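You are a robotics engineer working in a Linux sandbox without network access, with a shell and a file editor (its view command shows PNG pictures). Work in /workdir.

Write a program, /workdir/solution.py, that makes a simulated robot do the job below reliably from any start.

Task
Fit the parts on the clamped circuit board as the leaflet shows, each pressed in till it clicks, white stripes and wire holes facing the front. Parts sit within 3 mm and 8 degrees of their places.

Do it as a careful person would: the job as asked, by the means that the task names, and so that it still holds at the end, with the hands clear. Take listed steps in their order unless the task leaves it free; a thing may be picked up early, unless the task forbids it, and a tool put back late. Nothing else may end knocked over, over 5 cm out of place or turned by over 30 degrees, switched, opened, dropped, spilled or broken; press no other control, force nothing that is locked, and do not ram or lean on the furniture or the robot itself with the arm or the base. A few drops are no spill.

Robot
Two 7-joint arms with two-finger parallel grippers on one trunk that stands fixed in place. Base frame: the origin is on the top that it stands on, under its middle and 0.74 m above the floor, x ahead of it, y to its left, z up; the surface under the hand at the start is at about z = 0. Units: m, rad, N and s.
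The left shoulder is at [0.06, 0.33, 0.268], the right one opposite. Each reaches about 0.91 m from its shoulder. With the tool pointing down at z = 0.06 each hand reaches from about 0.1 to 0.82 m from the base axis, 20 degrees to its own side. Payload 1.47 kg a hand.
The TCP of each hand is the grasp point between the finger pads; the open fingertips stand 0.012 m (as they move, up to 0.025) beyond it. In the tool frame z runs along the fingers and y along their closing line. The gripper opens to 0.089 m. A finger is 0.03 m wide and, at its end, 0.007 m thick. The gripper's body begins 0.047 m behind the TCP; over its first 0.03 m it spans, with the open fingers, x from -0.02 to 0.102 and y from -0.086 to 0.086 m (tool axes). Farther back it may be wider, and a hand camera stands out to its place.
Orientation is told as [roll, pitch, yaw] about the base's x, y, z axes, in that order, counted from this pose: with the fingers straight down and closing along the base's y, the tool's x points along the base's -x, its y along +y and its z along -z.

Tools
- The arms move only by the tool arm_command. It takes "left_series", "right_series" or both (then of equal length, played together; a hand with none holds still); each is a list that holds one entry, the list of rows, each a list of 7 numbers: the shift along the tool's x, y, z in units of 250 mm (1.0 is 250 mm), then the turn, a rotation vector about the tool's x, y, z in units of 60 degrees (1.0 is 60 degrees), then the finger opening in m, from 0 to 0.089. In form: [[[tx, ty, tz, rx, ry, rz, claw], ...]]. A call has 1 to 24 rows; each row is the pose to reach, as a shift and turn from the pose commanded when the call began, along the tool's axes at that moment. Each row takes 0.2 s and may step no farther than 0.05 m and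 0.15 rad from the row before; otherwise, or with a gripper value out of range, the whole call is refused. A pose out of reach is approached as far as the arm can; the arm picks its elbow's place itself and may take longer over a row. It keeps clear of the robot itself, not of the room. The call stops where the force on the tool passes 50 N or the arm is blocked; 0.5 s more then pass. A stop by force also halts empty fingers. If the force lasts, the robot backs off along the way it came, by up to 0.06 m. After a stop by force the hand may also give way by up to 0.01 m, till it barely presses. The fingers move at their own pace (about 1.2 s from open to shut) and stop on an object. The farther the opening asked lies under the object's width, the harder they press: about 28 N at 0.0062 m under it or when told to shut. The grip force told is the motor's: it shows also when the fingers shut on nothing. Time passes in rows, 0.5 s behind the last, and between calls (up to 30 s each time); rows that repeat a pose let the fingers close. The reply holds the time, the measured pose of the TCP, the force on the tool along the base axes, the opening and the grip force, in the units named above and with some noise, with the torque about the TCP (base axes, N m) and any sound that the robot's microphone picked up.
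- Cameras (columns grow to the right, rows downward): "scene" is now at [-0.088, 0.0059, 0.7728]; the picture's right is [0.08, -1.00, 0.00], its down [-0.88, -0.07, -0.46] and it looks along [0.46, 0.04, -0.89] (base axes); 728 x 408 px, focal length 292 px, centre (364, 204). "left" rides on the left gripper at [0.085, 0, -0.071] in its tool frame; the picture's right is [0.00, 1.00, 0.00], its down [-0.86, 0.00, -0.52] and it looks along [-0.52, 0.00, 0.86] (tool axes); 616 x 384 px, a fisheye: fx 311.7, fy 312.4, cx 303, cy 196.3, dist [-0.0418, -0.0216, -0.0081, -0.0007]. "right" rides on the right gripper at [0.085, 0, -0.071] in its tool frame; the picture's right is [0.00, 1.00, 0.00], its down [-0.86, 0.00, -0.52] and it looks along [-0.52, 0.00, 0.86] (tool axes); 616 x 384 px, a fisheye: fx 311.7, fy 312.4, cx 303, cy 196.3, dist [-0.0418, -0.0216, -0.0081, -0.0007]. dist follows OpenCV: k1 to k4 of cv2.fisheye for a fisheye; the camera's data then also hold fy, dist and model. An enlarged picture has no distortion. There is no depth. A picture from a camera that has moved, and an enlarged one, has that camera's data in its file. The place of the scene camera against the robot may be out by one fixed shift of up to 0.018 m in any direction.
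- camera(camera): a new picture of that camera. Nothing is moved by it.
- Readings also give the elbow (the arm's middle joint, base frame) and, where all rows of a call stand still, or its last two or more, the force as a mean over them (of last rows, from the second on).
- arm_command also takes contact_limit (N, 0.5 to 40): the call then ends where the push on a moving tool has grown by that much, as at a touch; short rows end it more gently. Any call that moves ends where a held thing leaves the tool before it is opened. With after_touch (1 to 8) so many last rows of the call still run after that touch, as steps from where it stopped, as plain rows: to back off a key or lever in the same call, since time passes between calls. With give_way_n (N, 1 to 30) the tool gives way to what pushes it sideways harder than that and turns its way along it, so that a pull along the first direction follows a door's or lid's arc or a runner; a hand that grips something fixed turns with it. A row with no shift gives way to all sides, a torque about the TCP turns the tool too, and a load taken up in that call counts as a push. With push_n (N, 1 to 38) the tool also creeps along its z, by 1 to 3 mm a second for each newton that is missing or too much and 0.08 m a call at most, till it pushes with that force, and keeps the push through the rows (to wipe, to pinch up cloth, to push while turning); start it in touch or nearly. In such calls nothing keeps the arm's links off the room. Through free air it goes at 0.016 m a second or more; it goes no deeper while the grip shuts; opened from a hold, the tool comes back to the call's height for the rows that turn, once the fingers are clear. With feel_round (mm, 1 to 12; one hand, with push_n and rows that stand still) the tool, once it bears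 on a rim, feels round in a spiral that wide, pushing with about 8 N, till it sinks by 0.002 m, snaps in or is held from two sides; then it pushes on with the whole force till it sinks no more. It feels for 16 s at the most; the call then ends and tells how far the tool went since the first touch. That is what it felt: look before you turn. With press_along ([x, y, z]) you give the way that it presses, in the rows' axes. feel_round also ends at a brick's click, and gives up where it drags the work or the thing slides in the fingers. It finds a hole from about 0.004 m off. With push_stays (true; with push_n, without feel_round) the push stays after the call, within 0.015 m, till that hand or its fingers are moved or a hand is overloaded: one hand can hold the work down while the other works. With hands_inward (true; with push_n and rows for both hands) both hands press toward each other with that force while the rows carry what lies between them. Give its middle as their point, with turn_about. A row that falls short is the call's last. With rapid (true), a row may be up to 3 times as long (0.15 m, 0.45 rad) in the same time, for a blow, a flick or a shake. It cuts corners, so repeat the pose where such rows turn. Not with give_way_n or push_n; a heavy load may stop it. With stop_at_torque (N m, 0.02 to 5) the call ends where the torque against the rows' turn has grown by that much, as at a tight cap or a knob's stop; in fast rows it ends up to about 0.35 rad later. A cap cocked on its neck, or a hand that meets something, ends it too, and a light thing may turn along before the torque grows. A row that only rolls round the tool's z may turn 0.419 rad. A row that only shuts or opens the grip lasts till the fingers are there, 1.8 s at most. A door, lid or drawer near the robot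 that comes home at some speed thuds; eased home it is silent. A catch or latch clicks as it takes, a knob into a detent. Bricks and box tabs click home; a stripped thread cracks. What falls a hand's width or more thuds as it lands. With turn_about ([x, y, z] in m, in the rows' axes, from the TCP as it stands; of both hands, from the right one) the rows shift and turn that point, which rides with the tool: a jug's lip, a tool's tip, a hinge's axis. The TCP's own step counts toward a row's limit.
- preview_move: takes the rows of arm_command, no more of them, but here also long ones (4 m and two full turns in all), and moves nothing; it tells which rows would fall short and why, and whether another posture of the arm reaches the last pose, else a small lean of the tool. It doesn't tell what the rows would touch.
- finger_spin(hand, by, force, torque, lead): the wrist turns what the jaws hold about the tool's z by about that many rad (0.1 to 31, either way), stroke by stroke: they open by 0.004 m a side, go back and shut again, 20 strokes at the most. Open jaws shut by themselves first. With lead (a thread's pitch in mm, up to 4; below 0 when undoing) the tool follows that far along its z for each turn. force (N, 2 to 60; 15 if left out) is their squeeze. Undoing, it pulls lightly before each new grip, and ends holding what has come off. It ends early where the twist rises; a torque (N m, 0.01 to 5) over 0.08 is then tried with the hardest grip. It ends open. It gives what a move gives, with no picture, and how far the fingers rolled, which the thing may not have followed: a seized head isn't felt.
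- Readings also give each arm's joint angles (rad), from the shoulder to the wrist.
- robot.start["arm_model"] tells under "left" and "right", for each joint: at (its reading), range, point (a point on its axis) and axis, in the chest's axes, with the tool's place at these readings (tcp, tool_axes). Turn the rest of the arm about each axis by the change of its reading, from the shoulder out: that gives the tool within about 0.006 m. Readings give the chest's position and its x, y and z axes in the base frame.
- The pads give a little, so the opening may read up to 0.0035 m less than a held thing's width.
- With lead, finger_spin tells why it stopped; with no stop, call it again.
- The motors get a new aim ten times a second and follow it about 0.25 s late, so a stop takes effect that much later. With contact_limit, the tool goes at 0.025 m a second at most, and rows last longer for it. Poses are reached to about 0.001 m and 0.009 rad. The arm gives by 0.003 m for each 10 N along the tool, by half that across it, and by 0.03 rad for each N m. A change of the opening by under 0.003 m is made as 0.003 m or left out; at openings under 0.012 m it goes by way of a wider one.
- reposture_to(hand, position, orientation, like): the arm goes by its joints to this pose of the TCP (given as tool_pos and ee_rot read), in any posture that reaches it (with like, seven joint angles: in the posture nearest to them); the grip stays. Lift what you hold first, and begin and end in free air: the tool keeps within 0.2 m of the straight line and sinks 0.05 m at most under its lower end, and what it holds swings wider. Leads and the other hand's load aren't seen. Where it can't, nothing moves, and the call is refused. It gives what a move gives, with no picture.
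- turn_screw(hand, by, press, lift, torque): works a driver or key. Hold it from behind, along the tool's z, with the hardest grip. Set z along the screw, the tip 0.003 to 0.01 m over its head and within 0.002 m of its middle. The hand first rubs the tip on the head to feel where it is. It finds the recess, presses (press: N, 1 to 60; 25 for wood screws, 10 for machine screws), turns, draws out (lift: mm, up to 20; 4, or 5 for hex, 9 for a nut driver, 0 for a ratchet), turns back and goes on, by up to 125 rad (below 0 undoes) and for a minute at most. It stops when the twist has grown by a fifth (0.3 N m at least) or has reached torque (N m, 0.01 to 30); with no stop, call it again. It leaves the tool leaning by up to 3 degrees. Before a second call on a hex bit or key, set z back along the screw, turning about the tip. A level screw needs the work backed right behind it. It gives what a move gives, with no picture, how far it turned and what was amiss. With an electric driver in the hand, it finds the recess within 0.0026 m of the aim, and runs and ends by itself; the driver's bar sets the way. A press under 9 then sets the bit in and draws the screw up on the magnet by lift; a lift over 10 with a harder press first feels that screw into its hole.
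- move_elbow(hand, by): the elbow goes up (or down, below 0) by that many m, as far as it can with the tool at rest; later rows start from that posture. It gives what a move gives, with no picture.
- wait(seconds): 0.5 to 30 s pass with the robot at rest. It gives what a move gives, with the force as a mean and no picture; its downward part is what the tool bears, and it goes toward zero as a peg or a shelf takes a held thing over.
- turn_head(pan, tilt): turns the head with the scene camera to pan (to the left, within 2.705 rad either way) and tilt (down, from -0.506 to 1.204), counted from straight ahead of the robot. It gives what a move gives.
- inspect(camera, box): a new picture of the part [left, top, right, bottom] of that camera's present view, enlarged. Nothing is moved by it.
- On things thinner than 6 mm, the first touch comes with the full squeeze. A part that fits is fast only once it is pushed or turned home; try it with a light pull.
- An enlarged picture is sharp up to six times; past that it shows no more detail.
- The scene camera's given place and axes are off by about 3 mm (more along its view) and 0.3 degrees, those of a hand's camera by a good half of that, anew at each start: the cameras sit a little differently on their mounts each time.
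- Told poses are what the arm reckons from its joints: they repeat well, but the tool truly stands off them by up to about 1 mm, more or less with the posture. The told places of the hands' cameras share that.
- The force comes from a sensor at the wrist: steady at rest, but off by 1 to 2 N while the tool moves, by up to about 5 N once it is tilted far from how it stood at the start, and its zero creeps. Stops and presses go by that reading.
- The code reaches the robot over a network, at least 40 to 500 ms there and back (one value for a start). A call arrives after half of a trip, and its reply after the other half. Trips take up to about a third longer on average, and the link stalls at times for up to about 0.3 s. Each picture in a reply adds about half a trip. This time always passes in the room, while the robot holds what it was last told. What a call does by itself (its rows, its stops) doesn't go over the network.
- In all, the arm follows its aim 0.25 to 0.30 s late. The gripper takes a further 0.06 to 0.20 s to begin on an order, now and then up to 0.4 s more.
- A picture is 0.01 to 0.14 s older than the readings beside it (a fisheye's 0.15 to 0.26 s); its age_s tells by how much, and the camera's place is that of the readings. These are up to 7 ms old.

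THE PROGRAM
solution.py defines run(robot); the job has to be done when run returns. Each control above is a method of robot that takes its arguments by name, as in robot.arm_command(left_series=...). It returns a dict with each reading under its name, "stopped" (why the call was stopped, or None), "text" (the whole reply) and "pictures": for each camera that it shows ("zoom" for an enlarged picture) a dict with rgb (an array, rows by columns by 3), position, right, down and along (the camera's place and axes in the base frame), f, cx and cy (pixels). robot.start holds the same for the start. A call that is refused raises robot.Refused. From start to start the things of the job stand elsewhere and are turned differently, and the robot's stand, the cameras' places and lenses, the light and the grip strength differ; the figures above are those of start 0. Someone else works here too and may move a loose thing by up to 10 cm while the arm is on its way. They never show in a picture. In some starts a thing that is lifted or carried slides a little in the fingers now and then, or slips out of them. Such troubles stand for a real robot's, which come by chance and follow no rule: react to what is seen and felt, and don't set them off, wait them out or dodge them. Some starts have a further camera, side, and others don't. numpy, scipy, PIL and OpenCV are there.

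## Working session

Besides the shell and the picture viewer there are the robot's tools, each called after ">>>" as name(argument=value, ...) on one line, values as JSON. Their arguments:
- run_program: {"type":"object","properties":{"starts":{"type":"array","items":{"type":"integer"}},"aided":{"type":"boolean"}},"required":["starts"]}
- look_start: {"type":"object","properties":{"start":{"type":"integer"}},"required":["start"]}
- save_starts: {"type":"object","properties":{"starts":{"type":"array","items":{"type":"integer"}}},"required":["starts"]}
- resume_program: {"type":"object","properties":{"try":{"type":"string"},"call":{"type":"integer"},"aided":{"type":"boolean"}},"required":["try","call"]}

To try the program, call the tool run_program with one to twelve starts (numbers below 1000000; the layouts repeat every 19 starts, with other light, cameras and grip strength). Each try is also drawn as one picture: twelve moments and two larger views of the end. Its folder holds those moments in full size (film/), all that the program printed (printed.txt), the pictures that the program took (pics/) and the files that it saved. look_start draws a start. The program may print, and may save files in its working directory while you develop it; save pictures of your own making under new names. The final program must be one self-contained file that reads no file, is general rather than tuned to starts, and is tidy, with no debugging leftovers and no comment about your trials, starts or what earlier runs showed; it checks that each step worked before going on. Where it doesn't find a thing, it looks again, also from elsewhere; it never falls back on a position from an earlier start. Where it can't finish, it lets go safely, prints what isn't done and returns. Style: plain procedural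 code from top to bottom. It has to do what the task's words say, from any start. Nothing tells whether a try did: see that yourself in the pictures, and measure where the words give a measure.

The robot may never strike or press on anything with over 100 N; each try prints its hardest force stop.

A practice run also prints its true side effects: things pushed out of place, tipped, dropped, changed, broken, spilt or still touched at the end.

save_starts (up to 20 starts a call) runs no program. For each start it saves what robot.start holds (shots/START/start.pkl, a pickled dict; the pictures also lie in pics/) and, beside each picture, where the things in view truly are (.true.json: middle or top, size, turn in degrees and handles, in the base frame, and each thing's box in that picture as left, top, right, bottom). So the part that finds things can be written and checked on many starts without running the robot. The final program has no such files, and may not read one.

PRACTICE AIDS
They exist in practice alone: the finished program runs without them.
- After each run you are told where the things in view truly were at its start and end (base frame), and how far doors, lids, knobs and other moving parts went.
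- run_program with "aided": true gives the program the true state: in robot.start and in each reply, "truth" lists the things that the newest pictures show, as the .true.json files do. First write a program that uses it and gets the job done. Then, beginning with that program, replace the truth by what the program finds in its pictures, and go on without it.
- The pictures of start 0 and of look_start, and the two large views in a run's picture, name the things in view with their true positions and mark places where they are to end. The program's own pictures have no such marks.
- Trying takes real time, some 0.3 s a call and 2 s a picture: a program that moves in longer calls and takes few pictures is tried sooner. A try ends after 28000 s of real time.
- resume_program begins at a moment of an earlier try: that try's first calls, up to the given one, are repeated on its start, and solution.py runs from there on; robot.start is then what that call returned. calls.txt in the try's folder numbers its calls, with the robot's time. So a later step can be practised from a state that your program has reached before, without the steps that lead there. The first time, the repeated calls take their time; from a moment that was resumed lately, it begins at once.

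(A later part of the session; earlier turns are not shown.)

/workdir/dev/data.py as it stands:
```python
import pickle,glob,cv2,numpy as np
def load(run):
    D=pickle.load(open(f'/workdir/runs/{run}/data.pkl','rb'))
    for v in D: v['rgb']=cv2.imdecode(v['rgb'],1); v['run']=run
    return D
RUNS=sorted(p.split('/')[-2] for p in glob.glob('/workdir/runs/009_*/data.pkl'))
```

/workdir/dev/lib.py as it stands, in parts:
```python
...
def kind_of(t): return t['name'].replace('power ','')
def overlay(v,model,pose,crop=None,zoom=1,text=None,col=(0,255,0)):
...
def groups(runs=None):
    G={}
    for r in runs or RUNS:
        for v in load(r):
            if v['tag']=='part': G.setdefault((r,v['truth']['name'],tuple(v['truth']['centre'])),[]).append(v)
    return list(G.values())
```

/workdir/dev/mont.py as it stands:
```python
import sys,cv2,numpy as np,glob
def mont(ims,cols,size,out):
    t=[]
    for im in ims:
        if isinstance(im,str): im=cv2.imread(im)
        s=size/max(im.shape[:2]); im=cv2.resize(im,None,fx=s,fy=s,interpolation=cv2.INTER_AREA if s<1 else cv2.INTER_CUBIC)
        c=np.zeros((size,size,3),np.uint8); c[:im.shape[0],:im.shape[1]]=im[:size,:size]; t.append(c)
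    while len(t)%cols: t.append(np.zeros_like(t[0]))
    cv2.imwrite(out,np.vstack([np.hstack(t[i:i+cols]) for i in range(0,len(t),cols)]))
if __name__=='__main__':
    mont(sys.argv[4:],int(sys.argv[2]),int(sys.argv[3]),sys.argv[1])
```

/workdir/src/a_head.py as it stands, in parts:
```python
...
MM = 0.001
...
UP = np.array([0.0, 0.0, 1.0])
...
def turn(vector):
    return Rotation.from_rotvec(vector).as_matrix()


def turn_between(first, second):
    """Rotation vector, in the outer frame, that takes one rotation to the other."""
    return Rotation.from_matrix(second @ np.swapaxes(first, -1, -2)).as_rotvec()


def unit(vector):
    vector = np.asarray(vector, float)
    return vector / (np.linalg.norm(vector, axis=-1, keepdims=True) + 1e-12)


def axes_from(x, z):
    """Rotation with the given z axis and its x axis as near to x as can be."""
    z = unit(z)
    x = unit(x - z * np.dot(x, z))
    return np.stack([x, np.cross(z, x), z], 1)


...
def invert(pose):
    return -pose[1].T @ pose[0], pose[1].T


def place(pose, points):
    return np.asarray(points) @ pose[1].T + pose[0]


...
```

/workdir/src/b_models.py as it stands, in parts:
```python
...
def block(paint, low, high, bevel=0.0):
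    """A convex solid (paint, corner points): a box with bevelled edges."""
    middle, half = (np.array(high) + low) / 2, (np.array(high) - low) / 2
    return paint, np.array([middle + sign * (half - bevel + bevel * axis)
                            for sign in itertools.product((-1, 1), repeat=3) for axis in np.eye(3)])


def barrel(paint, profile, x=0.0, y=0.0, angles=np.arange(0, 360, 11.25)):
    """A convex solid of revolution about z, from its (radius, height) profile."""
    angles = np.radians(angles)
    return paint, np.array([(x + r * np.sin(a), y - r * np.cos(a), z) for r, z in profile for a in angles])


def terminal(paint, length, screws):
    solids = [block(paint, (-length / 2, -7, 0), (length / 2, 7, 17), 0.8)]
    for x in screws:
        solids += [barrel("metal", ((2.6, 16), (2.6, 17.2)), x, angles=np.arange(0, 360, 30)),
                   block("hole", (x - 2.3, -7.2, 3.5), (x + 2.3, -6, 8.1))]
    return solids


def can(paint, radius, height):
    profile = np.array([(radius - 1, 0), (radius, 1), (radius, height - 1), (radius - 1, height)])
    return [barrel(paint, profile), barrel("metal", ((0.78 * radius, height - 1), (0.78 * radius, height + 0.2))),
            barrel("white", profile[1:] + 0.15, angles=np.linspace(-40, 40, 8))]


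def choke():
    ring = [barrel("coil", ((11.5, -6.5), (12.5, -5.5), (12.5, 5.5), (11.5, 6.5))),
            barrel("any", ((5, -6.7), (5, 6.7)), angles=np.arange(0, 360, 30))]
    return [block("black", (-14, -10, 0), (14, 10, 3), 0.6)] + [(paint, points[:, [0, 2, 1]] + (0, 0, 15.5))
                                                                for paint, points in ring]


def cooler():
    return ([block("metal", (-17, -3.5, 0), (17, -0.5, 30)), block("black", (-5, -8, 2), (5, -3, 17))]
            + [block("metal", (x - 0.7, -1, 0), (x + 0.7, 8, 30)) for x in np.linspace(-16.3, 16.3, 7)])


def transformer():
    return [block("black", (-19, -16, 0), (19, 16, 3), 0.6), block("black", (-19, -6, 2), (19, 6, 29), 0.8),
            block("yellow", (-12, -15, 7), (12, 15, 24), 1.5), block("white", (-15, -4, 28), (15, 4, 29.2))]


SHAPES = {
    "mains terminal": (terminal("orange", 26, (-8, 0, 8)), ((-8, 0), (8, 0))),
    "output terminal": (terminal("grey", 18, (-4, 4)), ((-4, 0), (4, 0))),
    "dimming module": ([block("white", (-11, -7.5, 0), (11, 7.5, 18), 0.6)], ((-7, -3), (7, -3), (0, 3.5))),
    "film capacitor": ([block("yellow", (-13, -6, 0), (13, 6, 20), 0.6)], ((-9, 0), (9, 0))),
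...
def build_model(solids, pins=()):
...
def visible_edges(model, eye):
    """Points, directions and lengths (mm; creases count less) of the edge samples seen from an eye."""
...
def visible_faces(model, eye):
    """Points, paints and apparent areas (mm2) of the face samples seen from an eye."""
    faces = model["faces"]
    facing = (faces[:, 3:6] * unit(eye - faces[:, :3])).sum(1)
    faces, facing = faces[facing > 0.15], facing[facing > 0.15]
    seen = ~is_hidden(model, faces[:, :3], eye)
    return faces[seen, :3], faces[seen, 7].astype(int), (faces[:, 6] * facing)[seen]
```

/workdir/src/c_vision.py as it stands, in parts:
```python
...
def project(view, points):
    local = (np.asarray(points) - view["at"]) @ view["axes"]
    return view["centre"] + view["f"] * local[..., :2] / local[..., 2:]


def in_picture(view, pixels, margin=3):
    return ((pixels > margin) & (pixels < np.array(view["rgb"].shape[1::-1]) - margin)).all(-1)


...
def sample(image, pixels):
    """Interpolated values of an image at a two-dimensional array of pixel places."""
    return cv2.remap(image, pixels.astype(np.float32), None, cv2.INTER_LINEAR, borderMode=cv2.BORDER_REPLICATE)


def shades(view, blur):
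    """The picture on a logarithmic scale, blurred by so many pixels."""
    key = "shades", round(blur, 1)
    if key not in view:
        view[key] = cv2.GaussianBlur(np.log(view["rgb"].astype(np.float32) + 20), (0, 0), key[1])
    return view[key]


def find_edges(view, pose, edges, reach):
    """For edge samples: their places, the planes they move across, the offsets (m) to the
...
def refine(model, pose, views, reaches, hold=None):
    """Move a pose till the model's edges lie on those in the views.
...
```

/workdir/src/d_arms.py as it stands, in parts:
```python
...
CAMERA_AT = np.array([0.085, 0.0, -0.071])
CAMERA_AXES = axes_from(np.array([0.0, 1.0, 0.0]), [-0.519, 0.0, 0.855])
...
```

View /workdir/pics/m.png

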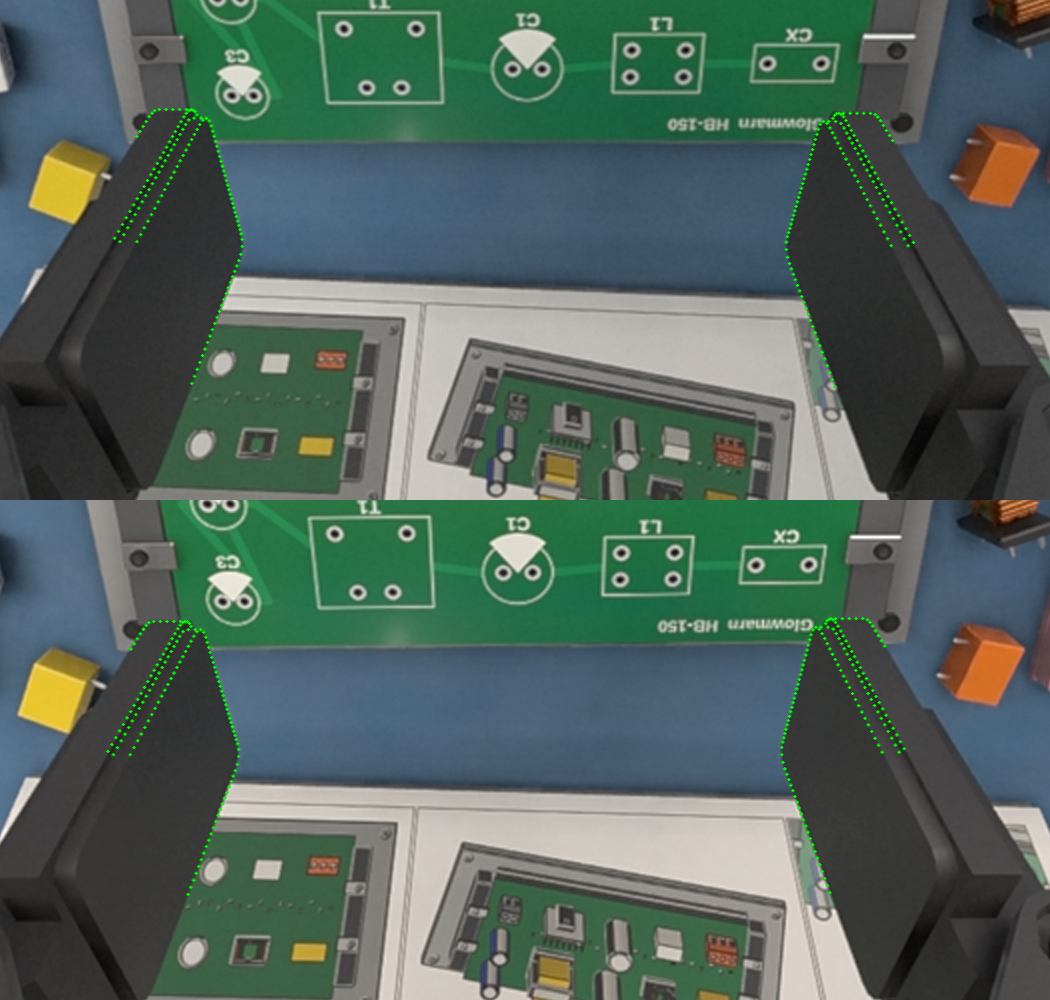

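```bash
cd /workdir && python3 - <<'E'
import sys; sys.path.insert(0,'dev')
from lib import *
for r in RUNS[:2]:
    for v in load(r)[:24]:
        if 'tool' in v:
            print(r,v['tag'],v['camera'],(place(invert(v['tool']),v['at'])-CAMERA_AT)/MM,np.degrees(turn_between(CAMERA_AXES,v['tool'][1].T@v['axes'])).round(2),v['centre'],v['width'])
E
cat runs/009_start11/pics/0[23][0-9]_zoom.json | head -c 900; sed -n 20,36p runs/009_start11/calls.txt
```

```text
009_start11 handsurvey left [ 0.792 -0.172 -0.173] [0.08 0.15 0.06] [305.1 316.5] 0.089
009_start11 handsurvey left [ 0.321  0.2   -0.277] [-0.07  0.07 -0.01] [307.8 316.5] 0.089
009_start11 handsurvey left [ 0.146  0.219 -0.423] [0.07 0.06 0.03] [310.6 316.5] 0.089
009_start11 handsurvey right [ 0.928  1.19  -0.509] [0.18 0.14 0.01] [313.3 316.6] 0.089
009_start11 handsurvey right [-0.255 -0.956 -0.785] [-0.04  0.17 -0.03] [310.6 316.5] 0.089
009_start11 handsurvey right [ 0.088 -1.249 -0.854] [-0.16 -0.   -0.05] [305.1 316.5] 0.089
009_start11 board left [-0.124  0.224 -0.328] [0.04 0.11 0.03] [310.4 309.9] 0.089
009_start11 fingers left [-0.124  0.124 -0.329] [0.04 0.11 0.03] [307.8 288.6] 0.089
009_start11 board left [ 0.263 -0.281 -0.11 ] [-0.03  0.07  0.04] [306.6 307.2] 0.089
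009_start11 fingers left [ 0.153 -0.381 -0.02 ] [-0.03  0.07  0.04] [307.8 288.6] 0.089
009_start11 part left [-0.303 -0.26  -0.284] [-0.05  0.01 -0.02] [307.8 330.7] 0.0399
009_start11 part left [ 0.062 -0.254 -0.171] [ 0.    0.11 -0.01] [310.  330.6] 0.0399
009_start11 part left [-0.165  0.103 -0.47 ] [-0.09  0.1   0.03] [310.  330.6] 0.0399
009_start11 part left [ 0.033  0.077 -0.07 ] [ 0.06  0.09 -0.02] [305.6 330.6] 0.0399
009_start11 part left [ 0.007 -0.191 -0.231] [-0.01  0.08 -0.03] [305.3 325.6] 0.0399
009_start11 part left [ 0.295 -0.02  -0.401] [0.07 0.13 0.06] [305.3 325.6] 0.0399
009_start11 board right [-0.262 -0.937 -0.86 ] [-0.02  0.14 -0.01] [307.8 311.2] 0.089
009_start11 fingers right [-0.261 -0.837 -0.86 ] [-0.05  0.14  0.05] [307.8 288.6] 0.089
009_start11 board right [-0.849  0.575 -1.011] [ 0.03  0.18 -0.04] [310.4 308.6] 0.089
009_start14 handsurvey left [ 0.213 -0.287 -0.54 ] [-0.19  0.23 -0.  ] [307.8 316.5] 0.089
009_start14 handsurvey left [ 0.405 -0.132 -0.269] [ 0.07  0.07 -0.03] [305.1 316.5] 0.089
009_start14 handsurvey left [ 0.077  0.114 -0.235] [0.06 0.   0.04] [310.6 316.5] 0.089
009_start14 handsurvey right [ 0.277  1.27  -0.963] [0.08 0.36 0.08] [310.6 316.5] 0.089
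009_start14 handsurvey right [ 0.518 -0.826 -0.557] [ 0.1  -0.04 -0.07] [305.1 316.5] 0.089
009_start14 handsurvey right [ 0.496 -0.701 -0.474] [0.04 0.12 0.03] [307.8 316.5] 0.089
009_start14 board left [-0.163 -0.007 -0.133] [ 0.12  0.07 -0.05] [306.4 306. ] 0.089
009_start14 fingers left [-0.478 -0.206 -0.094] [ 0.14  0.08 -0.09] [307.8 288.6] 0.089
009_start14 board left [ 0.076 -0.139 -0.231] [ 0.04  0.09 -0.01] [311.7 304.8] 0.089
009_start14 fingers left [ 0.076 -0.139 -0.231] [0.03 0.09 0.02] [307.8 288.6] 0.089
009_start14 part left [ 0.057 -0.103 -0.145] [ 0.01  0.08 -0.02] [305.2 342.5] 0.0399
009_start14 part left [ 0.26   0.045 -0.2  ] [-0.03  0.22  0.05] [307.8 347.5] 0.0399
009_start14 part left [ 0.002 -0.129 -0.13 ] [-0.    0.05 -0.02] [307.8 316.3] 0.0399
009_start14 part left [ 0.242  0.208 -0.2  ] [0.06 0.2  0.13] [312.5 318.5] 0.0399
009_start14 part left [-0.119 -0.211 -0.1  ] [-0.01  0.08 -0.02] [307.8 325.6] 0.0399
009_start14 part left [ 0.641 -0.201 -0.1  ] [-0.04  0.18  0.01] [305.6 330.6] 0.0399
009_start14 board right [ 0.502 -0.88  -0.635] [-0.02  0.08  0.13] [309.2 306. ] 0.089
009_start14 fingers right [ 0.6   -0.979 -0.615] [-0.05  0.09  0.17] [307.8 288.6] 0.089
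009_start14 board right [-0.778 -0.09  -0.928] [-0.06  0.15 -0.02] [306.6 307.2] 0.089
{"position": [0.2823, -0.5508, 0.4133], "right": [0.0001, -1.0, 0.0036], "down": [-0.9816, 0.0006, 0.1909], "along": [-0.1909, -0.0036, -0.9816], "f": 329.8, "cx": 313.3, "cy": 316.6, "age_s": 0.228}{"position": [0.3991, -0.451, 0.4126], "right": [0.0005, 1.0, 0.0027], "down": [0.9819, -0.0009, 0.1895], "along": [0.1895, 0.0025, -0.9819], "f": 329.9, "cx": 310.6, "cy": 316.5, "age_s": 0.219}{"position": [0.2194, -0.1014, 0.4129], "right": [-0.0035, 1.0, -0.0018], "down": [0.9817, 0.0038, 0.1904], "along": [0.1905, -0.0011, -0.9817], "f": 329.9, "cx": 305.1, "cy": 316.5, "age_s": 0.211}{"position": [0.3053, -0.1568, 0.25], "right": [-0.0008, 1.0, 0.0031], "down": [0.9411, -0.0003, 0.3379], "along": [0.3379, 0.0032, -0.9411], "f": 492.3, "cx": 310.4, "cy": 309.9, "age_s": 0.183}{"position": [0.3053, -0.1569, 0.25], "right": [-0.0008, 1.0, 0.0031], "down": [0.9411, -0.0003, 0.3379], "along"20 28.5 s inspect
21 33.0 s reposture_to
22 33.1 s inspect
23 35.6 s reposture_to
24 37.2 s reposture_to
25 37.5 s inspect
26 39.5 s reposture_to
27 42.3 s reposture_to
28 45.2 s reposture_to
29 48.1 s reposture_to
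30 48.2 s inspect
31 48.3 s inspect
32 51.9 s reposture_to
33 51.9 s inspect
34 52.1 s inspect
35 53.8 s arm_command
36 56.0 s reposture_to
```

```bash
cd /workdir && cat >> src/c_vision.py <<'E'


# ---------------------------------------------------------------- searching for a part's pose

SPAN, WINDOW, SLANTS = 27, 13, 8


def spread_axes(count, rolls):
    """Directions spread evenly over the sphere, and the rotations that look along them."""
    height, around = np.linspace(-1, 1, 2 * count + 1)[1::2], np.arange(count) * np.pi * (3 - 5 ** 0.5)
    directions = np.stack([np.sqrt(1 - height ** 2) * np.cos(around), np.sqrt(1 - height ** 2) * np.sin(around), height], 1)
    return directions, np.array([turn(UP * roll) @ axes_from(UP, direction).T for direction in directions
                                 for roll in np.arange(rolls) * 2 * np.pi / rolls])


DIRECTIONS, ATTITUDES = spread_axes(200, 28)


def add_sights(model):
    """Store for each of the DIRECTIONS a fixed number of the samples that are seen from there."""
    sights = []
    for direction in DIRECTIONS:
        eye = model["middle"] + 0.19 * direction
        sight = []
        for samples, count in ((visible_edges(model, eye), 80), (visible_faces(model, eye), 40)):
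            total = np.cumsum(samples[2])
            chosen = np.searchsorted(total, (np.arange(count) + 0.5) / count * total[-1])
            sight += [samples[0][chosen] - model["middle"], samples[1][chosen], total[-1] / count]
        sights.append(sight)
    model["sights"] = [np.array(column) for column in zip(*sights)]
    return model


def crop(view, point, pitch, half):
    """The view that a camera in the same place would have, aimed at a point, at so many mm a pixel."""
    axes = axes_from(view["axes"][:, 0], point - view["at"])
    focal = np.linalg.norm(point - view["at"]) / MM / pitch
    x, y = np.meshgrid(np.arange(-half, half + 1), np.arange(-half, half + 1))
    pixels = project(view, view["at"] + np.stack([x, y, focal + 0 * x], -1) @ axes.T)
    source = cv2.GaussianBlur(view["rgb"], (0, 0), max(0.3, 0.4 * view["f"] / focal))
    return {"rgb": sample(source, pixels), "inside": in_picture(view, pixels), "at": view["at"], "axes": axes,
            "f": focal, "centre": np.array([half, half]), "mat": view.get("mat")}


def evidence_table(view, point):
    """For each kind of sample and each place round a point, its evidence at all shifts of the search window."""
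    half = SPAN + WINDOW
    fine, coarse = crop(view, point, 1 / 3, 3 * half + 1), crop(view, point, 1, half)
    slope_y, slope_x = np.gradient(shades(fine, 0.8), axis=(0, 1))
    layers = []
    for angle in np.arange(SLANTS) * np.pi / SLANTS:
        rise = 2 * np.linalg.norm(np.cos(angle) * slope_y - np.sin(angle) * slope_x, axis=2)
        skew = 2 * np.linalg.norm(np.cos(angle) * slope_x + np.sin(angle) * slope_y, axis=2)
        clean = np.maximum(rise - 1.5 * skew, 0)
        strength = cv2.GaussianBlur((clean ** 2 / (clean ** 2 + (0.09 + 0.25 * rise) ** 2)).astype(np.float32), (0, 0), 0.7)
        layers.append(cv2.GaussianBlur(cv2.dilate(strength, np.ones((3, 3), np.uint8)), (0, 0), 1.2)[1::3, 1::3])
    layers = np.array(layers)
    layers = np.concatenate([layers - 0.7 * layers.mean(0) - 0.12, paint_evidence(coarse)]) * coarse["inside"]
    windows = np.lib.stride_tricks.sliding_window_view(layers.astype(np.float32), (2 * WINDOW + 1,) * 2, (1, 2))
    return coarse, windows.reshape(-1, (2 * WINDOW + 1) ** 2)


def shift_scores(model, attitudes, point, view, table):
    """The evidence for each attitude of a model at each shift of the search window."""
    nearest = ((unit(view["at"] - point) @ attitudes) @ DIRECTIONS.T).argmax(1)
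    spots, along, length, patches, paints, area = (column[nearest] for column in model["sights"])
    pixels = project(view, point + np.concatenate([spots, patches], 1) @ attitudes.transpose(0, 2, 1))
    along = along @ attitudes.transpose(0, 2, 1) @ view["axes"]
    slants = np.round(np.arctan2(along[..., 1], along[..., 0]) / np.pi * SLANTS).astype(int) % SLANTS
    x, y = np.moveaxis(np.clip(np.round(pixels - WINDOW).astype(int), 0, 2 * SPAN), -1, 0)
    rows = (np.hstack([slants, SLANTS + paints]) * (2 * SPAN + 1) + y) * (2 * SPAN + 1) + x
    weights = np.hstack([length[:, None] + 0 * slants, area[:, None] + 0 * paints]).astype(np.float32)
    firsts = np.arange(len(rows) + 1) * rows.shape[1]
    return csr_matrix((weights.ravel(), rows.ravel(), firsts), (len(rows), len(table))) @ table


def rough_poses(model, point, tables, count):
    """The likeliest distinct poses of a model that rests on the table or on something low, near a point."""
    steps = np.arange(-WINDOW, WINDOW + 1, 1.3)
    spots = point * (1, 1, 0) + np.array(list(itertools.product(steps, steps, np.arange(5, 32, 1.5)))) * MM
    shifts = [np.round(project(view, spots) - SPAN).astype(int) for view, _ in tables]
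    seen = np.all([((shift >= 0) & (shift <= 2 * WINDOW)).all(1) for shift in shifts], 0)
    scores = sum(shift_scores(model, ATTITUDES, point, *table)[:, shift[seen] @ (1, 2 * WINDOW + 1)]
                 for table, shift in zip(tables, shifts))
    spots = spots[seen]
    lowest = ((model["corners"] - model["middle"]) @ ATTITUDES[:, 2].T).min(0)
    gap = (lowest[:, None] + spots[:, 2]).astype(np.float32) / MM
    scores -= np.where((gap < -4) | (gap > 14), 1e3, 0.4 * np.maximum(gap, 0))
    where, best = scores.argmax(1), scores.max(1)
    poses = []
    for _ in range(count):
        k = best.argmax()
        poses.append((spots[where[k]] - ATTITUDES[k] @ model["middle"], ATTITUDES[k]))
        best[(ATTITUDES * ATTITUDES[k]).sum((1, 2)) > 1 + 2 * np.cos(0.45)] = -np.inf
    return poses


def evidence(model, pose, views):
    """How well a pose explains the views: the sum of the evidence, and the share of its edges that show."""
    total, shown, length = 0.0, 0.0, 1e-9
    for view in views:
        eye = place(invert(pose), view["at"])
        edges = visible_edges(model, eye)
        points, _, _, strength = find_edges(view, pose, edges, 0.45 * MM)
        weight = edges[2] * in_picture(view, project(view, points))
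        shown, length = shown + strength @ weight, length + weight.sum()
        points, paints, areas = visible_faces(model, eye)
        patch = crop(view, place(pose, model["middle"]), 0.5, 2 * SPAN)
        x, y = np.clip(np.round(project(patch, place(pose, points))).astype(int), 0, 4 * SPAN).T
        total += (strength - 0.25) @ weight + (paint_evidence(patch) * patch["inside"])[paints, y, x] @ areas
    return total, shown / length


def paint_evidence(view):
    image = shades(view, 0.5)
    blue = image[..., 2] - image[..., 0]
    mat = (blue > 0.25) & (image[..., 2] - image[..., 1] < 0.42)
    layer = np.where(mat, -0.03, 0.01)
    return np.array([layer * (paint not in ("any", "metal", "hole")) for paint in PAINTS])
E
cat > dev/fit1.py <<'E'
from lib import *
C=pickle.load(open('/workdir/dev/cal.pkl','rb'))
M={k:add_sights(build_model(*s)) for k,s in SHAPES.items()}
out=[]
for g in groups():
    if len(g)<2: continue
    t=g[0]['truth']; k=kind_of(t); P=np.array(t['centre']); m=M[k]
    for v in g:
        d,a=C[v['run']][v['camera']]; v['at']=v['at']+v['tool'][1]@d; v['axes']=turn(v['tool'][1]@a)@v['axes']
    t0=time.time(); T=[evidence_table(v,P) for v in g]; t1=time.time(); R=rough_poses(m,P,T,10); t2=time.time()
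    R=[refine(m,p,g,(2,1.2,.6)) for p in R]; t3=time.time(); E=np.array([evidence(m,p,g) for p in R]); o=np.argsort(-E[:,0]); p=R[o[0]]
    c=place(p,m['middle'])
    print(len(out),g[0]['run'][9:],k,'rank',o[0],E[o[:3],0].round(0),E[o[0],1].round(2),'d',((c-P)/MM).round(1),'tilt',round(np.degrees(np.arccos(p[1][2,2]))),t.get('tilt',0),'yaw',round((np.degrees(np.arctan2(p[1][1,0],p[1][0,0]))-t['yaw']+180)%360-180), np.round([t1-t0,t2-t1,t3-t2,time.time()-t3],1) if len(out)<3 else '')
    out.append((k,p,[{a:b for a,b in v.items() if isinstance(a,str)} for v in g]))
pickle.dump(out,open('/workdir/dev/fit1.pkl','wb'))
E
time python3 dev/fit1.py
```

```text
0 11 bulk capacitor rank 4 [128. 117. 104.] 0.56 d [0.8 0.3 0.5] tilt 91 90 yaw -94 [0.3 1.2 0.3 0.1]
1 11 bulk capacitor rank 3 [121. 119. 115.] 0.56 d [ 0.9 -0.1  1.3] tilt 90 90 yaw -86 [0.3 0.9 0.3 0.1]
2 11 transistor cooler rank 0 [319. 315. 148.] 0.53 d [-4.9 -2.4  1.9] tilt 90 90 yaw -179 [0.1 1.2 0.4 0.1]
3 11 film capacitor rank 1 [76. 76. 69.] 0.53 d [ 1.1 -0.6 -0.5] tilt 0 0 yaw 0 
4 11 ring choke rank 1 [53. 52. -1.] 0.33 d [ 1.8 -1.  -0.9] tilt 94 90 yaw 1 
5 11 dimming module rank 6 [129. 129.  94.] 0.65 d [ 1.5 -0.2 -0.4] tilt 90 90 yaw 0 
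6 11 transformer rank 1 [121. 110.  21.] 0.38 d [ 1.  -2.   2.5] tilt 2 0 yaw 0 
7 11 output capacitor rank 6 [68. 67. 65.] 0.47 d [ 1.9 -1.7 -0.1] tilt 90 90 yaw -88 
8 11 output capacitor rank 4 [69. 68. 58.] 0.47 d [ 0.3 -0.2 -0.5] tilt 91 90 yaw -97 
9 11 output terminal rank 0 [87. 72. 58.] 0.56 d [ 0.7 -0.  -0.5] tilt 91 90 yaw 0 
10 14 mains terminal rank 0 [80. 57. 49.] 0.48 d [ 0.5 -0.3 -0.3] tilt 93 90 yaw 0 
11 14 ring choke rank 0 [73. 72. 16.] 0.4 d [ 1.  -0.  -1.1] tilt 100 98 yaw 4 
12 14 bulk capacitor rank 0 [104. 101.  94.] 0.51 d [ 0.4  0.6 -0.8] tilt 92 90 yaw -96 
13 14 film capacitor rank 7 [104. 100. 100.] 0.56 d [ 0.7 -0.6 -0.5] tilt 90 90 yaw 180 
14 14 dimming module rank 0 [85. 61. 59.] 0.51 d [ 0.6 -2.1  0.3] tilt 120 116 yaw 1 
15 14 transformer rank 0 [120. 105.  -0.] 0.38 d [-0.1 -1.4  4. ] tilt 3 0 yaw -1 
16 14 transistor cooler rank 0 [315. 312. 282.] 0.52 d [ 0.8 -0.9  0.1] tilt 91 90 yaw -1 
17 14 output capacitor rank 9 [50. 45. 43.] 0.43 d [ 0.2 -2.7  0.3] tilt 90 90 yaw -90 
18 14 output capacitor rank 0 [77. 60. 59.] 0.52 d [-0.9 -1.9 -1.1] tilt 89 90 yaw -84 
19 14 output terminal rank 0 [45. 44. 32.] 0.4 d [-0.6 -1.5  0.3] tilt 88 90 yaw -3 
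20 16 mains terminal rank 0 [127. 105.  89.] 0.63 d [ 0.2 -0.7 -1.1] tilt 90 90 yaw 0 
21 16 bulk capacitor rank 0 [124. 113. 107.] 0.53 d [ 0.4 -0.8 -1.1] tilt 90 90 yaw 90 
22 16 film capacitor rank 1 [96. 96. 68.] 0.52 d [-1.3 -2.   0.1] tilt 88 90 yaw 180 
23 16 transformer rank 1 [93. 93. 35.] 0.34 d [-0.1 -1.3  1. ] tilt 14 16 yaw -179 
24 16 transistor cooler rank 0 [252. 237. 183.] 0.48 d [ 0.8 -1.6  2.4] tilt 91 90 yaw 0 
25 16 output capacitor rank 8 [61. 58. 56.] 0.41 d [-1.2 -1.6  0.7] tilt 88 90 yaw 0 
26 16 output capacitor rank 8 [92. 78. 77.] 0.56 d [-0.7 -2.5  1.2] tilt 90 90 yaw -92 
27 5 ring choke rank 1 [44. 42. 12.] 0.32 d [ 0.3 -0.1 -0.9] tilt 107 106 yaw -180 
28 5 bulk capacitor rank 3 [97. 88. 81.] 0.44 d [-0.6 -1.4 -1. ] tilt 90 90 yaw 90 
29 5 bulk capacitor rank 7 [119. 113. 104.] 0.53 d [-0.3  0.2 -1.1] tilt 90 90 yaw -91 
30 5 transistor cooler rank 0 [391. 367. 123.] 0.58 d [-0.3 -0.4 -0. ] tilt 90 90 yaw 0 
31 5 output capacitor rank 9 [35. 32. 29.] 0.37 d [-0.9 -0.1 -0.6] tilt 92 90 yaw 170 
32 5 output terminal rank 0 [72. 57. 50.] 0.5 d [ 0.   0.1 -0.7] tilt 90 90 yaw 0 
33 5 transformer rank 1 [136. 136.  10.] 0.4 d [ 0.7 -0.9  2.5] tilt 20 20 yaw 0 
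34 5 output capacitor rank 2 [110. 100. 100.] 0.61 d [-0.9 -0.7 -0.1] tilt 91 90 yaw -95 
35 6 mains terminal rank 0 [135. 113. 102.] 0.65 d [ 0.4 -0.1  1.7] tilt 90 90 yaw 0 
36 6 ring choke rank 0 [58. 29. 12.] 0.35 d [-0.4  0.3  1.2] tilt 84 82 yaw 180 
37 6 bulk capacitor rank 5 [112. 102.  96.] 0.55 d [ 0.1 -0.2  1.2] tilt 90 90 yaw -106 
38 6 bulk capacitor rank 6 [134. 133. 107.] 0.6 d [0.3 0.4 2. ] tilt 112 111 yaw 2 
39 6 transistor cooler rank 0 [341. 316. 123.] 0.56 d [0.2 0.3 1.2] tilt 90 90 yaw 0 
40 6 film capacitor rank 4 [142. 142. 142.] 0.69 d [0.6 0.7 0.1] tilt 91 90 yaw 0 
41 6 dimming module rank 0 [76. 57. 57.] 0.47 d [ 0.2  1.  -0.4] tilt 89 90 yaw 0 
42 6 transformer rank 0 [140. 134. 103.] 0.4 d [0.2 1.1 1.6] tilt 1 0 yaw -1 
43 6 output capacitor rank 0 [84. 84. 76.] 0.52 d [1.  0.6 0.4] tilt 91 90 yaw -96 
44 6 output terminal rank 0 [103.  89.  71.] 0.61 d [0.7 1.8 0.2] tilt 91 90 yaw 0 
45 7 mains terminal rank 0 [70. 46. 44.] 0.44 d [ 0.4 -0.1  1.6] tilt 90 90 yaw 0 
46 7 bulk capacitor rank 7 [87. 82. 82.] 0.46 d [-0.6  0.6  0.8] tilt 1 0 yaw -11 
47 7 transistor cooler rank 0 [329. 312. 217.] 0.54 d [-0.1 -0.6  2.3] tilt 89 90 yaw -1 
48 7 film capacitor rank 1 [139. 139. 139.] 0.69 d [-0.   1.4  0.9] tilt 90 90 yaw -1 
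49 7 transformer rank 0 [126. 125.  51.] 0.39 d [-1.   2.5  0.7] tilt 1 0 yaw -1 
50 7 output capacitor rank 3 [97. 89. 89.] 0.56 d [-0.1  1.3  0.8] tilt 91 90 yaw -95 
51 7 output capacitor rank 4 [89. 89. 88.] 0.54 d [0.  1.  1.3] tilt 92 90 yaw -179 
52 7 output terminal rank 0 [78. 60. 44.] 0.54 d [0.4 1.2 0.9] tilt 90 90 yaw 0 
53 8 ring choke rank 0 [ 63.  62. -12.] 0.35 d [0.1 0.1 0. ] tilt 100 98 yaw -179 
54 8 bulk capacitor rank 8 [167. 152. 152.] 0.65 d [0.2 0.5 0.1] tilt 91 90 yaw -95 
55 8 bulk capacitor rank 5 [137. 123. 122.] 0.59 d [ 0.6 -0.2 -0.1] tilt 100 100 yaw 19 
56 8 transistor cooler rank 0 [435. 392. 119.] 0.62 d [-0.  -0.  -0.6] tilt 91 90 yaw 0 
57 8 output terminal rank 9 [96. 96. 82.] 0.59 d [-0.   0.4  0. ] tilt 90 90 yaw 0 
58 8 mains terminal rank 1 [145. 128. 107.] 0.67 d [ 0.8  0.1 -1. ] tilt 41 41 yaw 0 
59 8 film capacitor rank 8 [136. 136. 136.] 0.66 d [ 0.8  0.3 -0.3] tilt 90 90 yaw 0 
60 8 transformer rank 1 [109. 105.  79.] 0.36 d [ 0.  -0.4  1.7] tilt 1 0 yaw -179 
61 8 output capacitor rank 6 [97. 97. 78.] 0.57 d [ 0.5 -0.3 -0.1] tilt 90 90 yaw -93 
62 8 output capacitor rank 1 [105. 101.  93.] 0.6 d [ 0.4  0.3 -0.1] tilt 90 90 yaw -88 
63 9 mains terminal rank 0 [86. 84. 70.] 0.49 d [-1.  -0.6  0.8] tilt 90 90 yaw 0 
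64 9 ring choke rank 0 [34. 28. 12.] 0.29 d [-0.4 -0.3  0.8] tilt 116 112 yaw 2 
65 9 transistor cooler rank 0 [365. 224. 161.] 0.56 d [ 0.2 -0.4  0. ] tilt 91 90 yaw 0 
66 9 film capacitor rank 1 [118. 118. 102.] 0.61 d [-1.2  0.4  1.2] tilt 90 90 yaw -179 
67 9 dimming module rank 4 [125. 125.  95.] 0.66 d [-0.5  0.5  0.1] tilt 90 90 yaw 0 
68 9 bulk capacitor rank 5 [145. 132. 125.] 0.61 d [-1.7  0.9  0.7] tilt 105 105 yaw 75 
69 9 transformer rank 1 [115. 104.   9.] 0.37 d [-1.2  2.1  2.2] tilt 2 0 yaw 179 
70 9 output capacitor rank 5 [99. 90. 87.] 0.58 d [-1.2  1.6  1.3] tilt 91 90 yaw -102 
71 9 output capacitor rank 1 [89. 87. 86.] 0.54 d [-0.8  0.7  0.8] tilt 90 90 yaw -94 
72 9 output terminal rank 0 [97. 81. 58.] 0.6 d [-1.3  1.3  0.8] tilt 89 90 yaw 0 
real	1m38.791s
user	1m46.390s
sys	0m15.722s
```

```bash
cd /workdir && cat > dev/ov.py <<'E'
from lib import *
F=pickle.load(open('/workdir/dev/fit1.pkl','rb'))
M={k:build_model(*s) for k,s in SHAPES.items()}
ims=[]
for a in sys.argv[3:]:
    i,j=map(int,a.split('.')); k,p,g=F[i]; v=g[j]; p=refine(M[k],p,[v],(.8,.5),np.diag([1,1,1,0,0,0.]))
    ims.append(overlay(v,M[k],p,crop=29 if k[:5]=='trans' else 23,zoom=2,text=a))
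mont(ims,int(sys.argv[1]),int(sys.argv[2]),'/workdir/pics/m.png')
E
python3 dev/ov.py 3 600 30.0 56.1 2.1 33.0 42.1 49.0 53.0 11.0 36.1
```

```text
(no output)
```

View /workdir/pics/m.png

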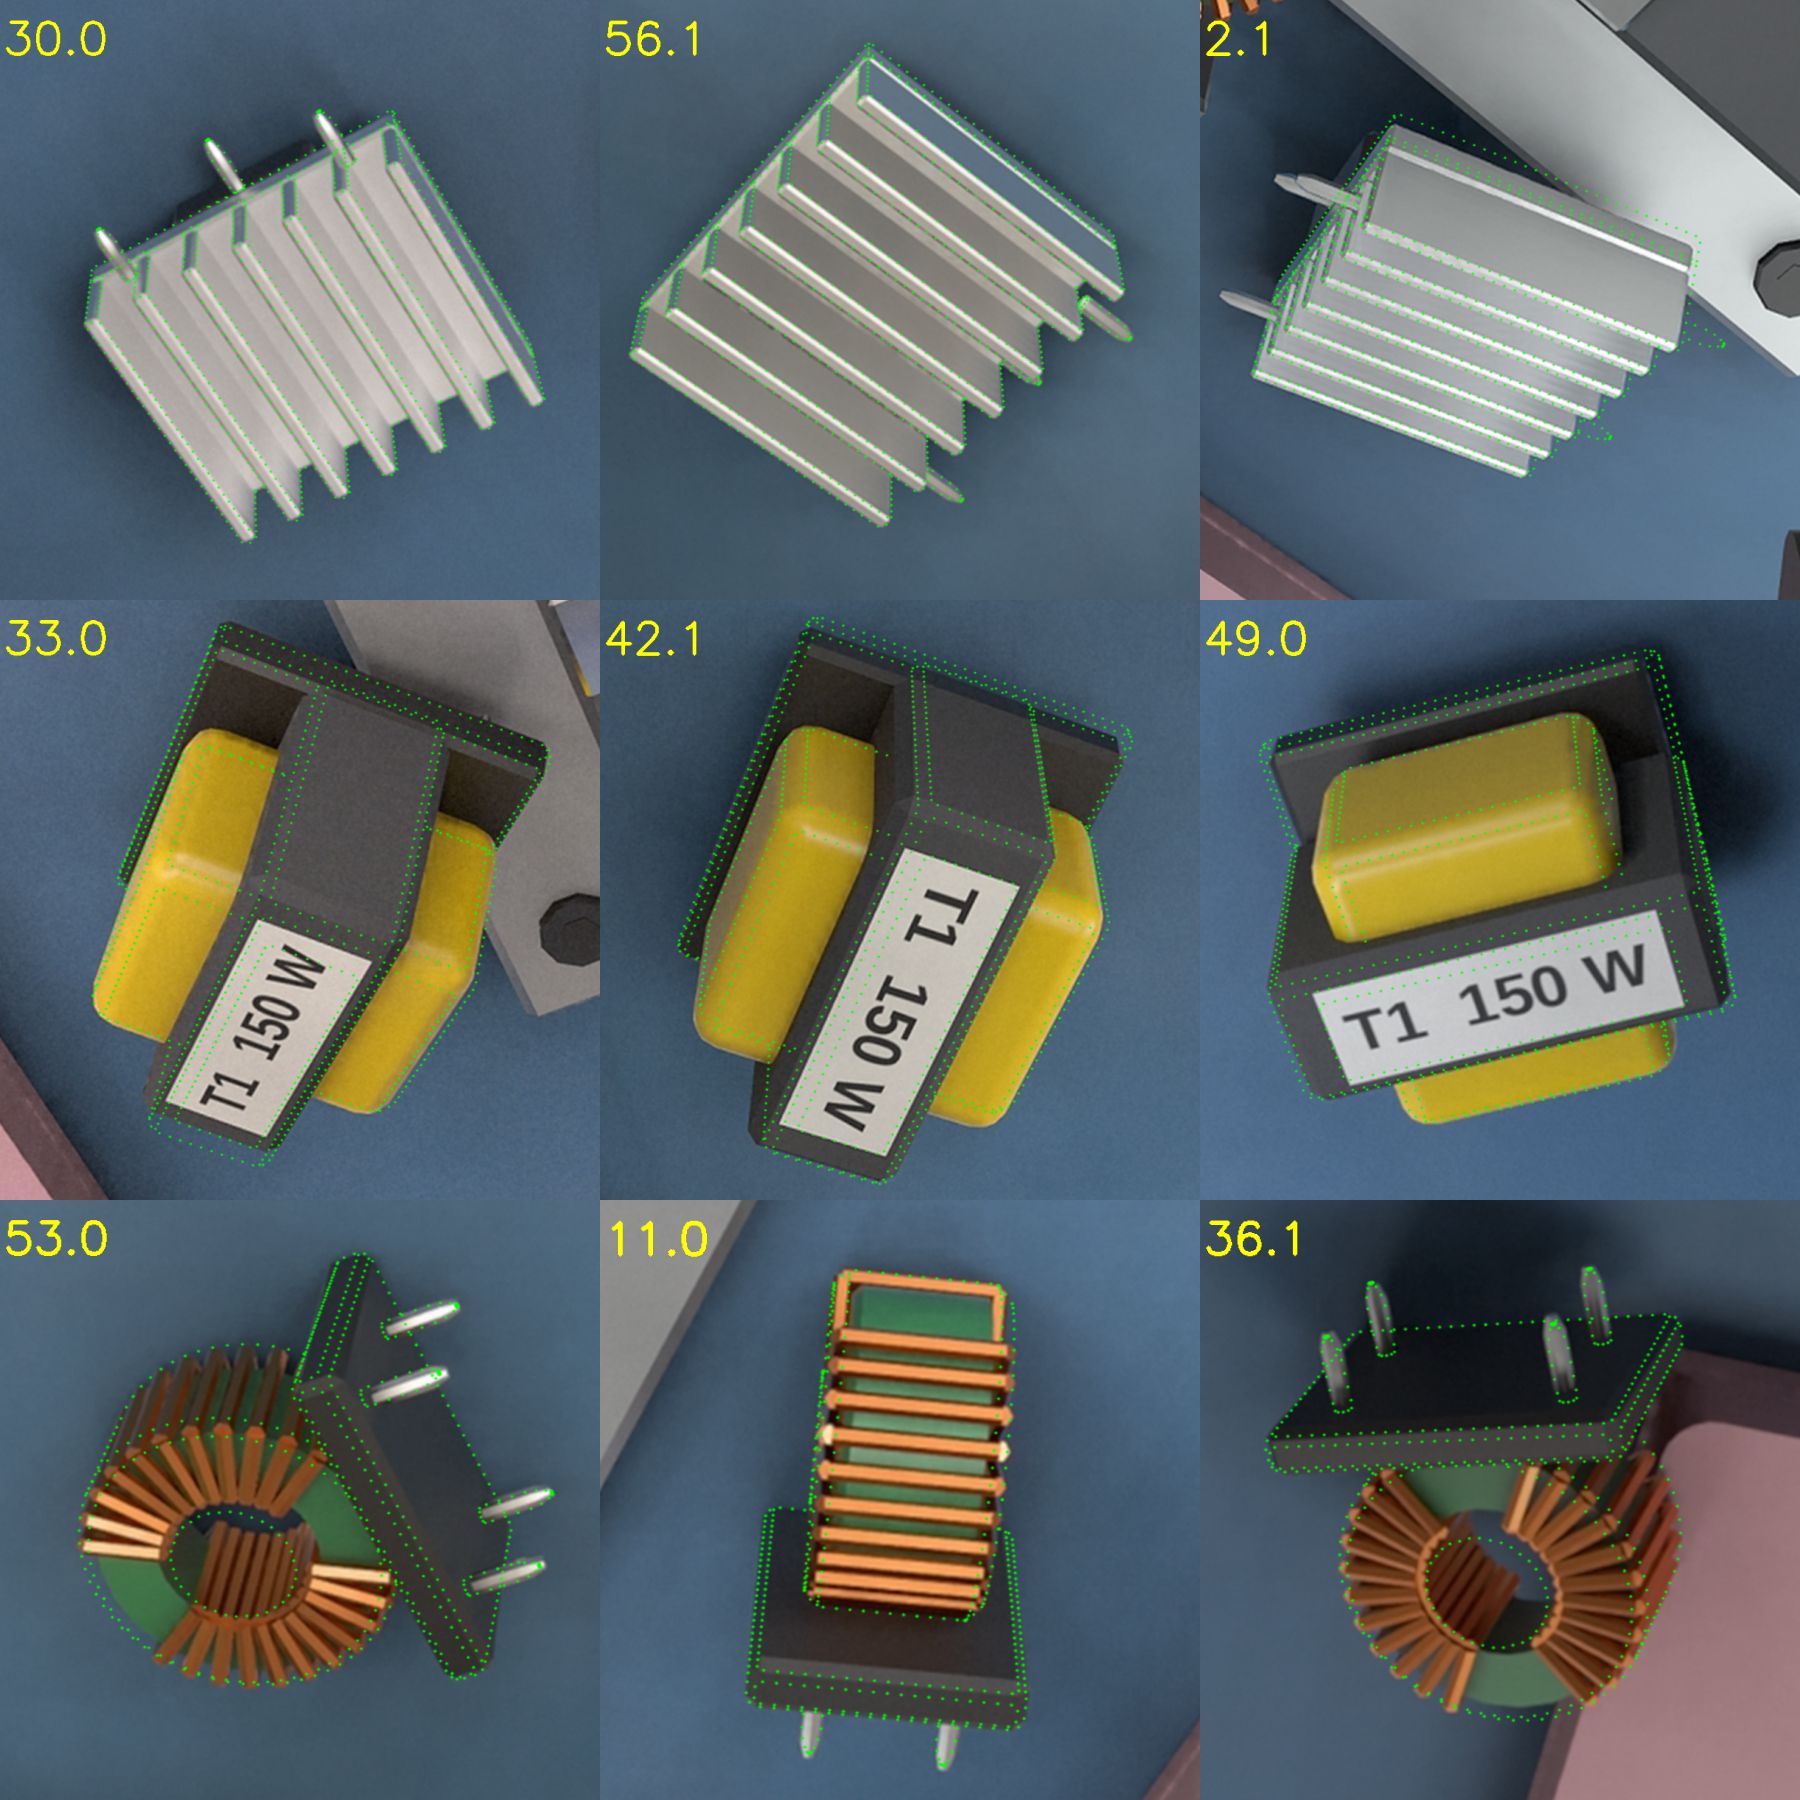

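```bash
cd /workdir && cat > dev/shape.py <<'E'
from lib import *
F=pickle.load(open('/workdir/dev/fit1.pkl','rb'))
def tr(p): return [block('black',(-19,-16,0),(19,16,p[0]),p[1]),block('black',(-p[2],-p[3],2),(p[2],p[3],p[4]),p[5]),block('yellow',(-p[6],-p[7],p[8]),(p[6],p[7],p[9]),p[10]),block('white',(-p[11],-p[12],27),(p[11],p[12],p[4]+.2))]
def co(p): return [block('metal',(-17,p[0],0),(17,p[1],30),p[7]),block('black',(-p[4],-8,p[5]),(p[4],-2,p[6]))]+[block('metal',(x-p[2],-2,0),(x+p[2],8,30),p[8]) for x in np.linspace(-p[3],p[3],7)]
def ch(p):
    ring=[barrel('coil',((p[2]-p[7],-p[3]),(p[2],p[7]-p[3]),(p[2],p[3]-p[7]),(p[2]-p[7],p[3]))),barrel('any',((p[4],-p[3]-.2),(p[4],p[3]+.2)),angles=np.arange(0,360,30))]
    return [block('black',(-14,-10,0),(14,10,p[0]),p[1])]+[(a,q[:,[0,2,1]]+(0,0,p[5])) for a,q in ring]
def te(L,sc): return lambda p:[block('grey',(-L/2,-7,0),(L/2,7,p[1]),p[0])]+[barrel('metal',((p[2],16),(p[2],p[1]+p[4])),x*p[3],angles=np.arange(0,360,30)) for x in sc]
def bx(a,b): return lambda p:[block('white',(-a,-b,0),(a,b,p[1]),p[0])]
def ca(r): 
    def f(p):
        h=p[0]; pr=np.array([(r-p[1],0),(r,p[1]),(r,h-p[2]),(r-p[2],h)])
        return [barrel('black',pr),barrel('metal',((p[3],h-1),(p[3],h+p[6]))),barrel('white',np.array([(r+p[7],p[5]),(r+p[7],h-p[2]),(r+p[7]-p[2],h+.15)]),angles=np.linspace(-p[4]*10,p[4]*10,8))]
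    return f
J={'transformer':(tr,[3,.6,19,7,28.5,.8,12,15,8,24,1.5,15,4.5],[6,15,23,33,42,49,60,69]),
'transistor cooler':(co,[-3.5,-.5,.7,16.3,7.5,2,17,.4,.2],[16,24,30,39,47,56,65]),
'ring choke':(ch,[3,.6,12.5,6.5,5,15.5,0,1],[4,11,27,36,53,64]),
'mains terminal':(te(26,(-1,0,1)),[.8,17,2.6,8,.2],[10,20,35,45,58,63]),
'output terminal':(te(18,(-1,1)),[.8,17,2.6,4,.2],[9,19,32,44,52,57,72]),
'dimming module':(bx(11,7.5),[.6,18],[5,14,41,67]),
'film capacitor':(bx(13,6),[.6,20],[3,13,22,40,48,59,66]),
'bulk capacitor':(ca(11),[35,1,1,8.6,4,1,.2,.15],[0,1,12,21,28,29,37,46,54,55]),
'output capacitor':(ca(8),[25,1,1,6.2,4,1,.2,.15],[7,8,17,18,26,34,43,50,61,62,70,71])}
for k in [a for a in J if any(a.startswith(b) for b in sys.argv[1:])]:
    f,p,idx=J[k]; p=np.array(p,float); S=[[F[i][1],v] for i in idx for v in F[i][2]]
    def ev(p,reach,keep=False):
        try: m=build_model(f(p),SHAPES[k][1])
        except Exception: return -1
        tot=0
        for s in S:
            pose=refine(m,s[0],[s[1]],(reach*1.3,),np.diag([.3,.3,.3,0,0,0.]))
            if keep: s[0]=pose
            e=visible_edges(m,place(invert(pose),s[1]['at'])); tot+=((find_edges(s[1],pose,e,reach*MM)[3]-.3)*e[2]).sum()
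        return tot/len(S)
    for st,reach in((.8,1),(.5,.7),(.5,.5),(.3,.4),(.2,.3),(.1,.25)):
        ev(p,reach,True); best=ev(p,reach)
        for i in range(len(p)):
            for s in(st,-st):
                q=p.copy(); q[i]+=s
                if p[i]>0 and q[i]<=0.04: continue
                e=ev(q,reach)
                if e>best: best,p=e,q; break
    print(k,p.round(2).tolist(),round(best,1),flush=True)
E
export OMP_NUM_THREADS=1 OPENBLAS_NUM_THREADS=1; (python3 dev/shape.py transf ring mains dimm film & python3 dev/shape.py transi output bulk; wait)
```

```text
transformer [2.3, 1.0, 19.3, 7.2, 27.9, 1.4, 13.0, 15.1, 5.7, 24.2, 1.6, 15.2, 5.1] 96.3
transistor cooler [-3.1, 0.1, 0.7, 16.5, 9.1, 2.1, 17.0, 0.4, 0.1] 183.7
output terminal [0.8, 17.0, 2.8, 4.0, 0.3] 34.6
ring choke [3.9, 0.7, 12.5, 6.2, 5.8, 15.8, 0.0, 0.5] 16.6
mains terminal [0.8, 17.0, 2.8, 8.0, 0.3] 53.9
dimming module [0.5, 18.0] 42.4
bulk capacitor [34.7, 0.7, 0.1, 9.0, 3.3, 0.9, 0.6, 0.05] 69.3
film capacitor [0.6, 20.0] 50.2
output capacitor [24.9, 0.9, 0.2, 6.1, 3.3, 1.1, 0.3, 0.05] 44.9
```

```bash
cd /workdir && python3 - <<'E'
s=open('src/b_models.py').read()
a=s.index('def terminal('); b=s.index('SHAPES = {')
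s=s[:a]+'''def terminal(paint, length, screws):
    solids = [block(paint, (-length / 2, -7, 0), (length / 2, 7, 17), 0.8)]
    for x in screws:
        solids += [barrel("any", ((2.8, 16), (2.8, 17.3)), x, angles=np.arange(0, 360, 30)),
                   block("hole", (x - 2.3, -7.2, 3.5), (x + 2.3, -6, 8.1))]
    return solids


def can(paint, radius, height):
    return [barrel(paint, ((radius - 0.8, 0), (radius, 0.8), (radius, height - 0.8), (radius - 0.8, height))),
            barrel("any", ((radius - 2, height - 1), (radius - 2, height + 0.3))),
            barrel("white", ((radius + 0.1, 1), (radius + 0.1, height - 0.2)), angles=np.linspace(-33, 33, 7))]


def choke():
    ring = [barrel("coil", ((12, -6.3), (12.5, -5.8), (12.5, 5.8), (12, 6.3))),
            barrel("any", ((5.6, -6.5), (5.6, 6.5)), angles=np.arange(0, 360, 30))]
    return ([block("black", (-14, -10, 0), (14, 10, 4), 0.7)]
            + [(paint, points[:, [0, 2, 1]] + (0, 0, 15.8)) for paint, points in ring])


def cooler():
    return ([block("metal", (-17, -3, 0), (17, 0, 30), 0.4), block("black", (-8.5, -8, 2), (8.5, -2, 20))]
            + [block("metal", (x - 0.7, -1, 0), (x + 0.7, 8, 30)) for x in np.linspace(-16.4, 16.4, 7)])


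def transformer():
    return [block("black", (-19, -16, 0), (19, 16, 2.6), 0.8), block("black", (-19, -7, 2), (19, 7, 28), 1),
            block("yellow", (-13, -15, 6), (13, 15, 24), 1.5), block("white", (-15, -5, 27), (15, 5, 28.2))]


'''+s[b:]
s=s.replace('(11, 7.5, 18), 0.6','(11, 7.5, 18), 0.55')
open('src/b_models.py','w').write(s)
E
python3 dev/ov.py 4 450 33.0 42.1 49.0 6.1 46.0 46.1 54.0 55.0 43.0 43.1 70.0 34.1 30.0 65.1 58.0 41.0; ls runs/005_start0/pics/*zoom.png | wc -l;  ls runs/005_start0/pics/*zoom.png | head -50 | xargs -n1 basename | tr '\n' ' '
```

```text
58
006_zoom.png 009_zoom.png 011_zoom.png 014_zoom.png 020_zoom.png 023_zoom.png 025_zoom.png 028_zoom.png 035_zoom.png 037_zoom.png 040_zoom.png 042_zoom.png 049_zoom.png 051_zoom.png 054_zoom.png 056_zoom.png 063_zoom.png 065_zoom.png 067_zoom.png 069_zoom.png 076_zoom.png 078_zoom.png 080_zoom.png 083_zoom.png 089_zoom.png 091_zoom.png 094_zoom.png 096_zoom.png 102_zoom.png 104_zoom.png 107_zoom.png 109_zoom.png 115_zoom.png 117_zoom.png 120_zoom.png 122_zoom.png 128_zoom.png 130_zoom.png 132_zoom.png 135_zoom.png 140_zoom.png 143_zoom.png 145_zoom.png 147_zoom.png 154_zoom.png 156_zoom.png 162_zoom.png 163_zoom.png 165_zoom.png 166_zoom.png 
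```

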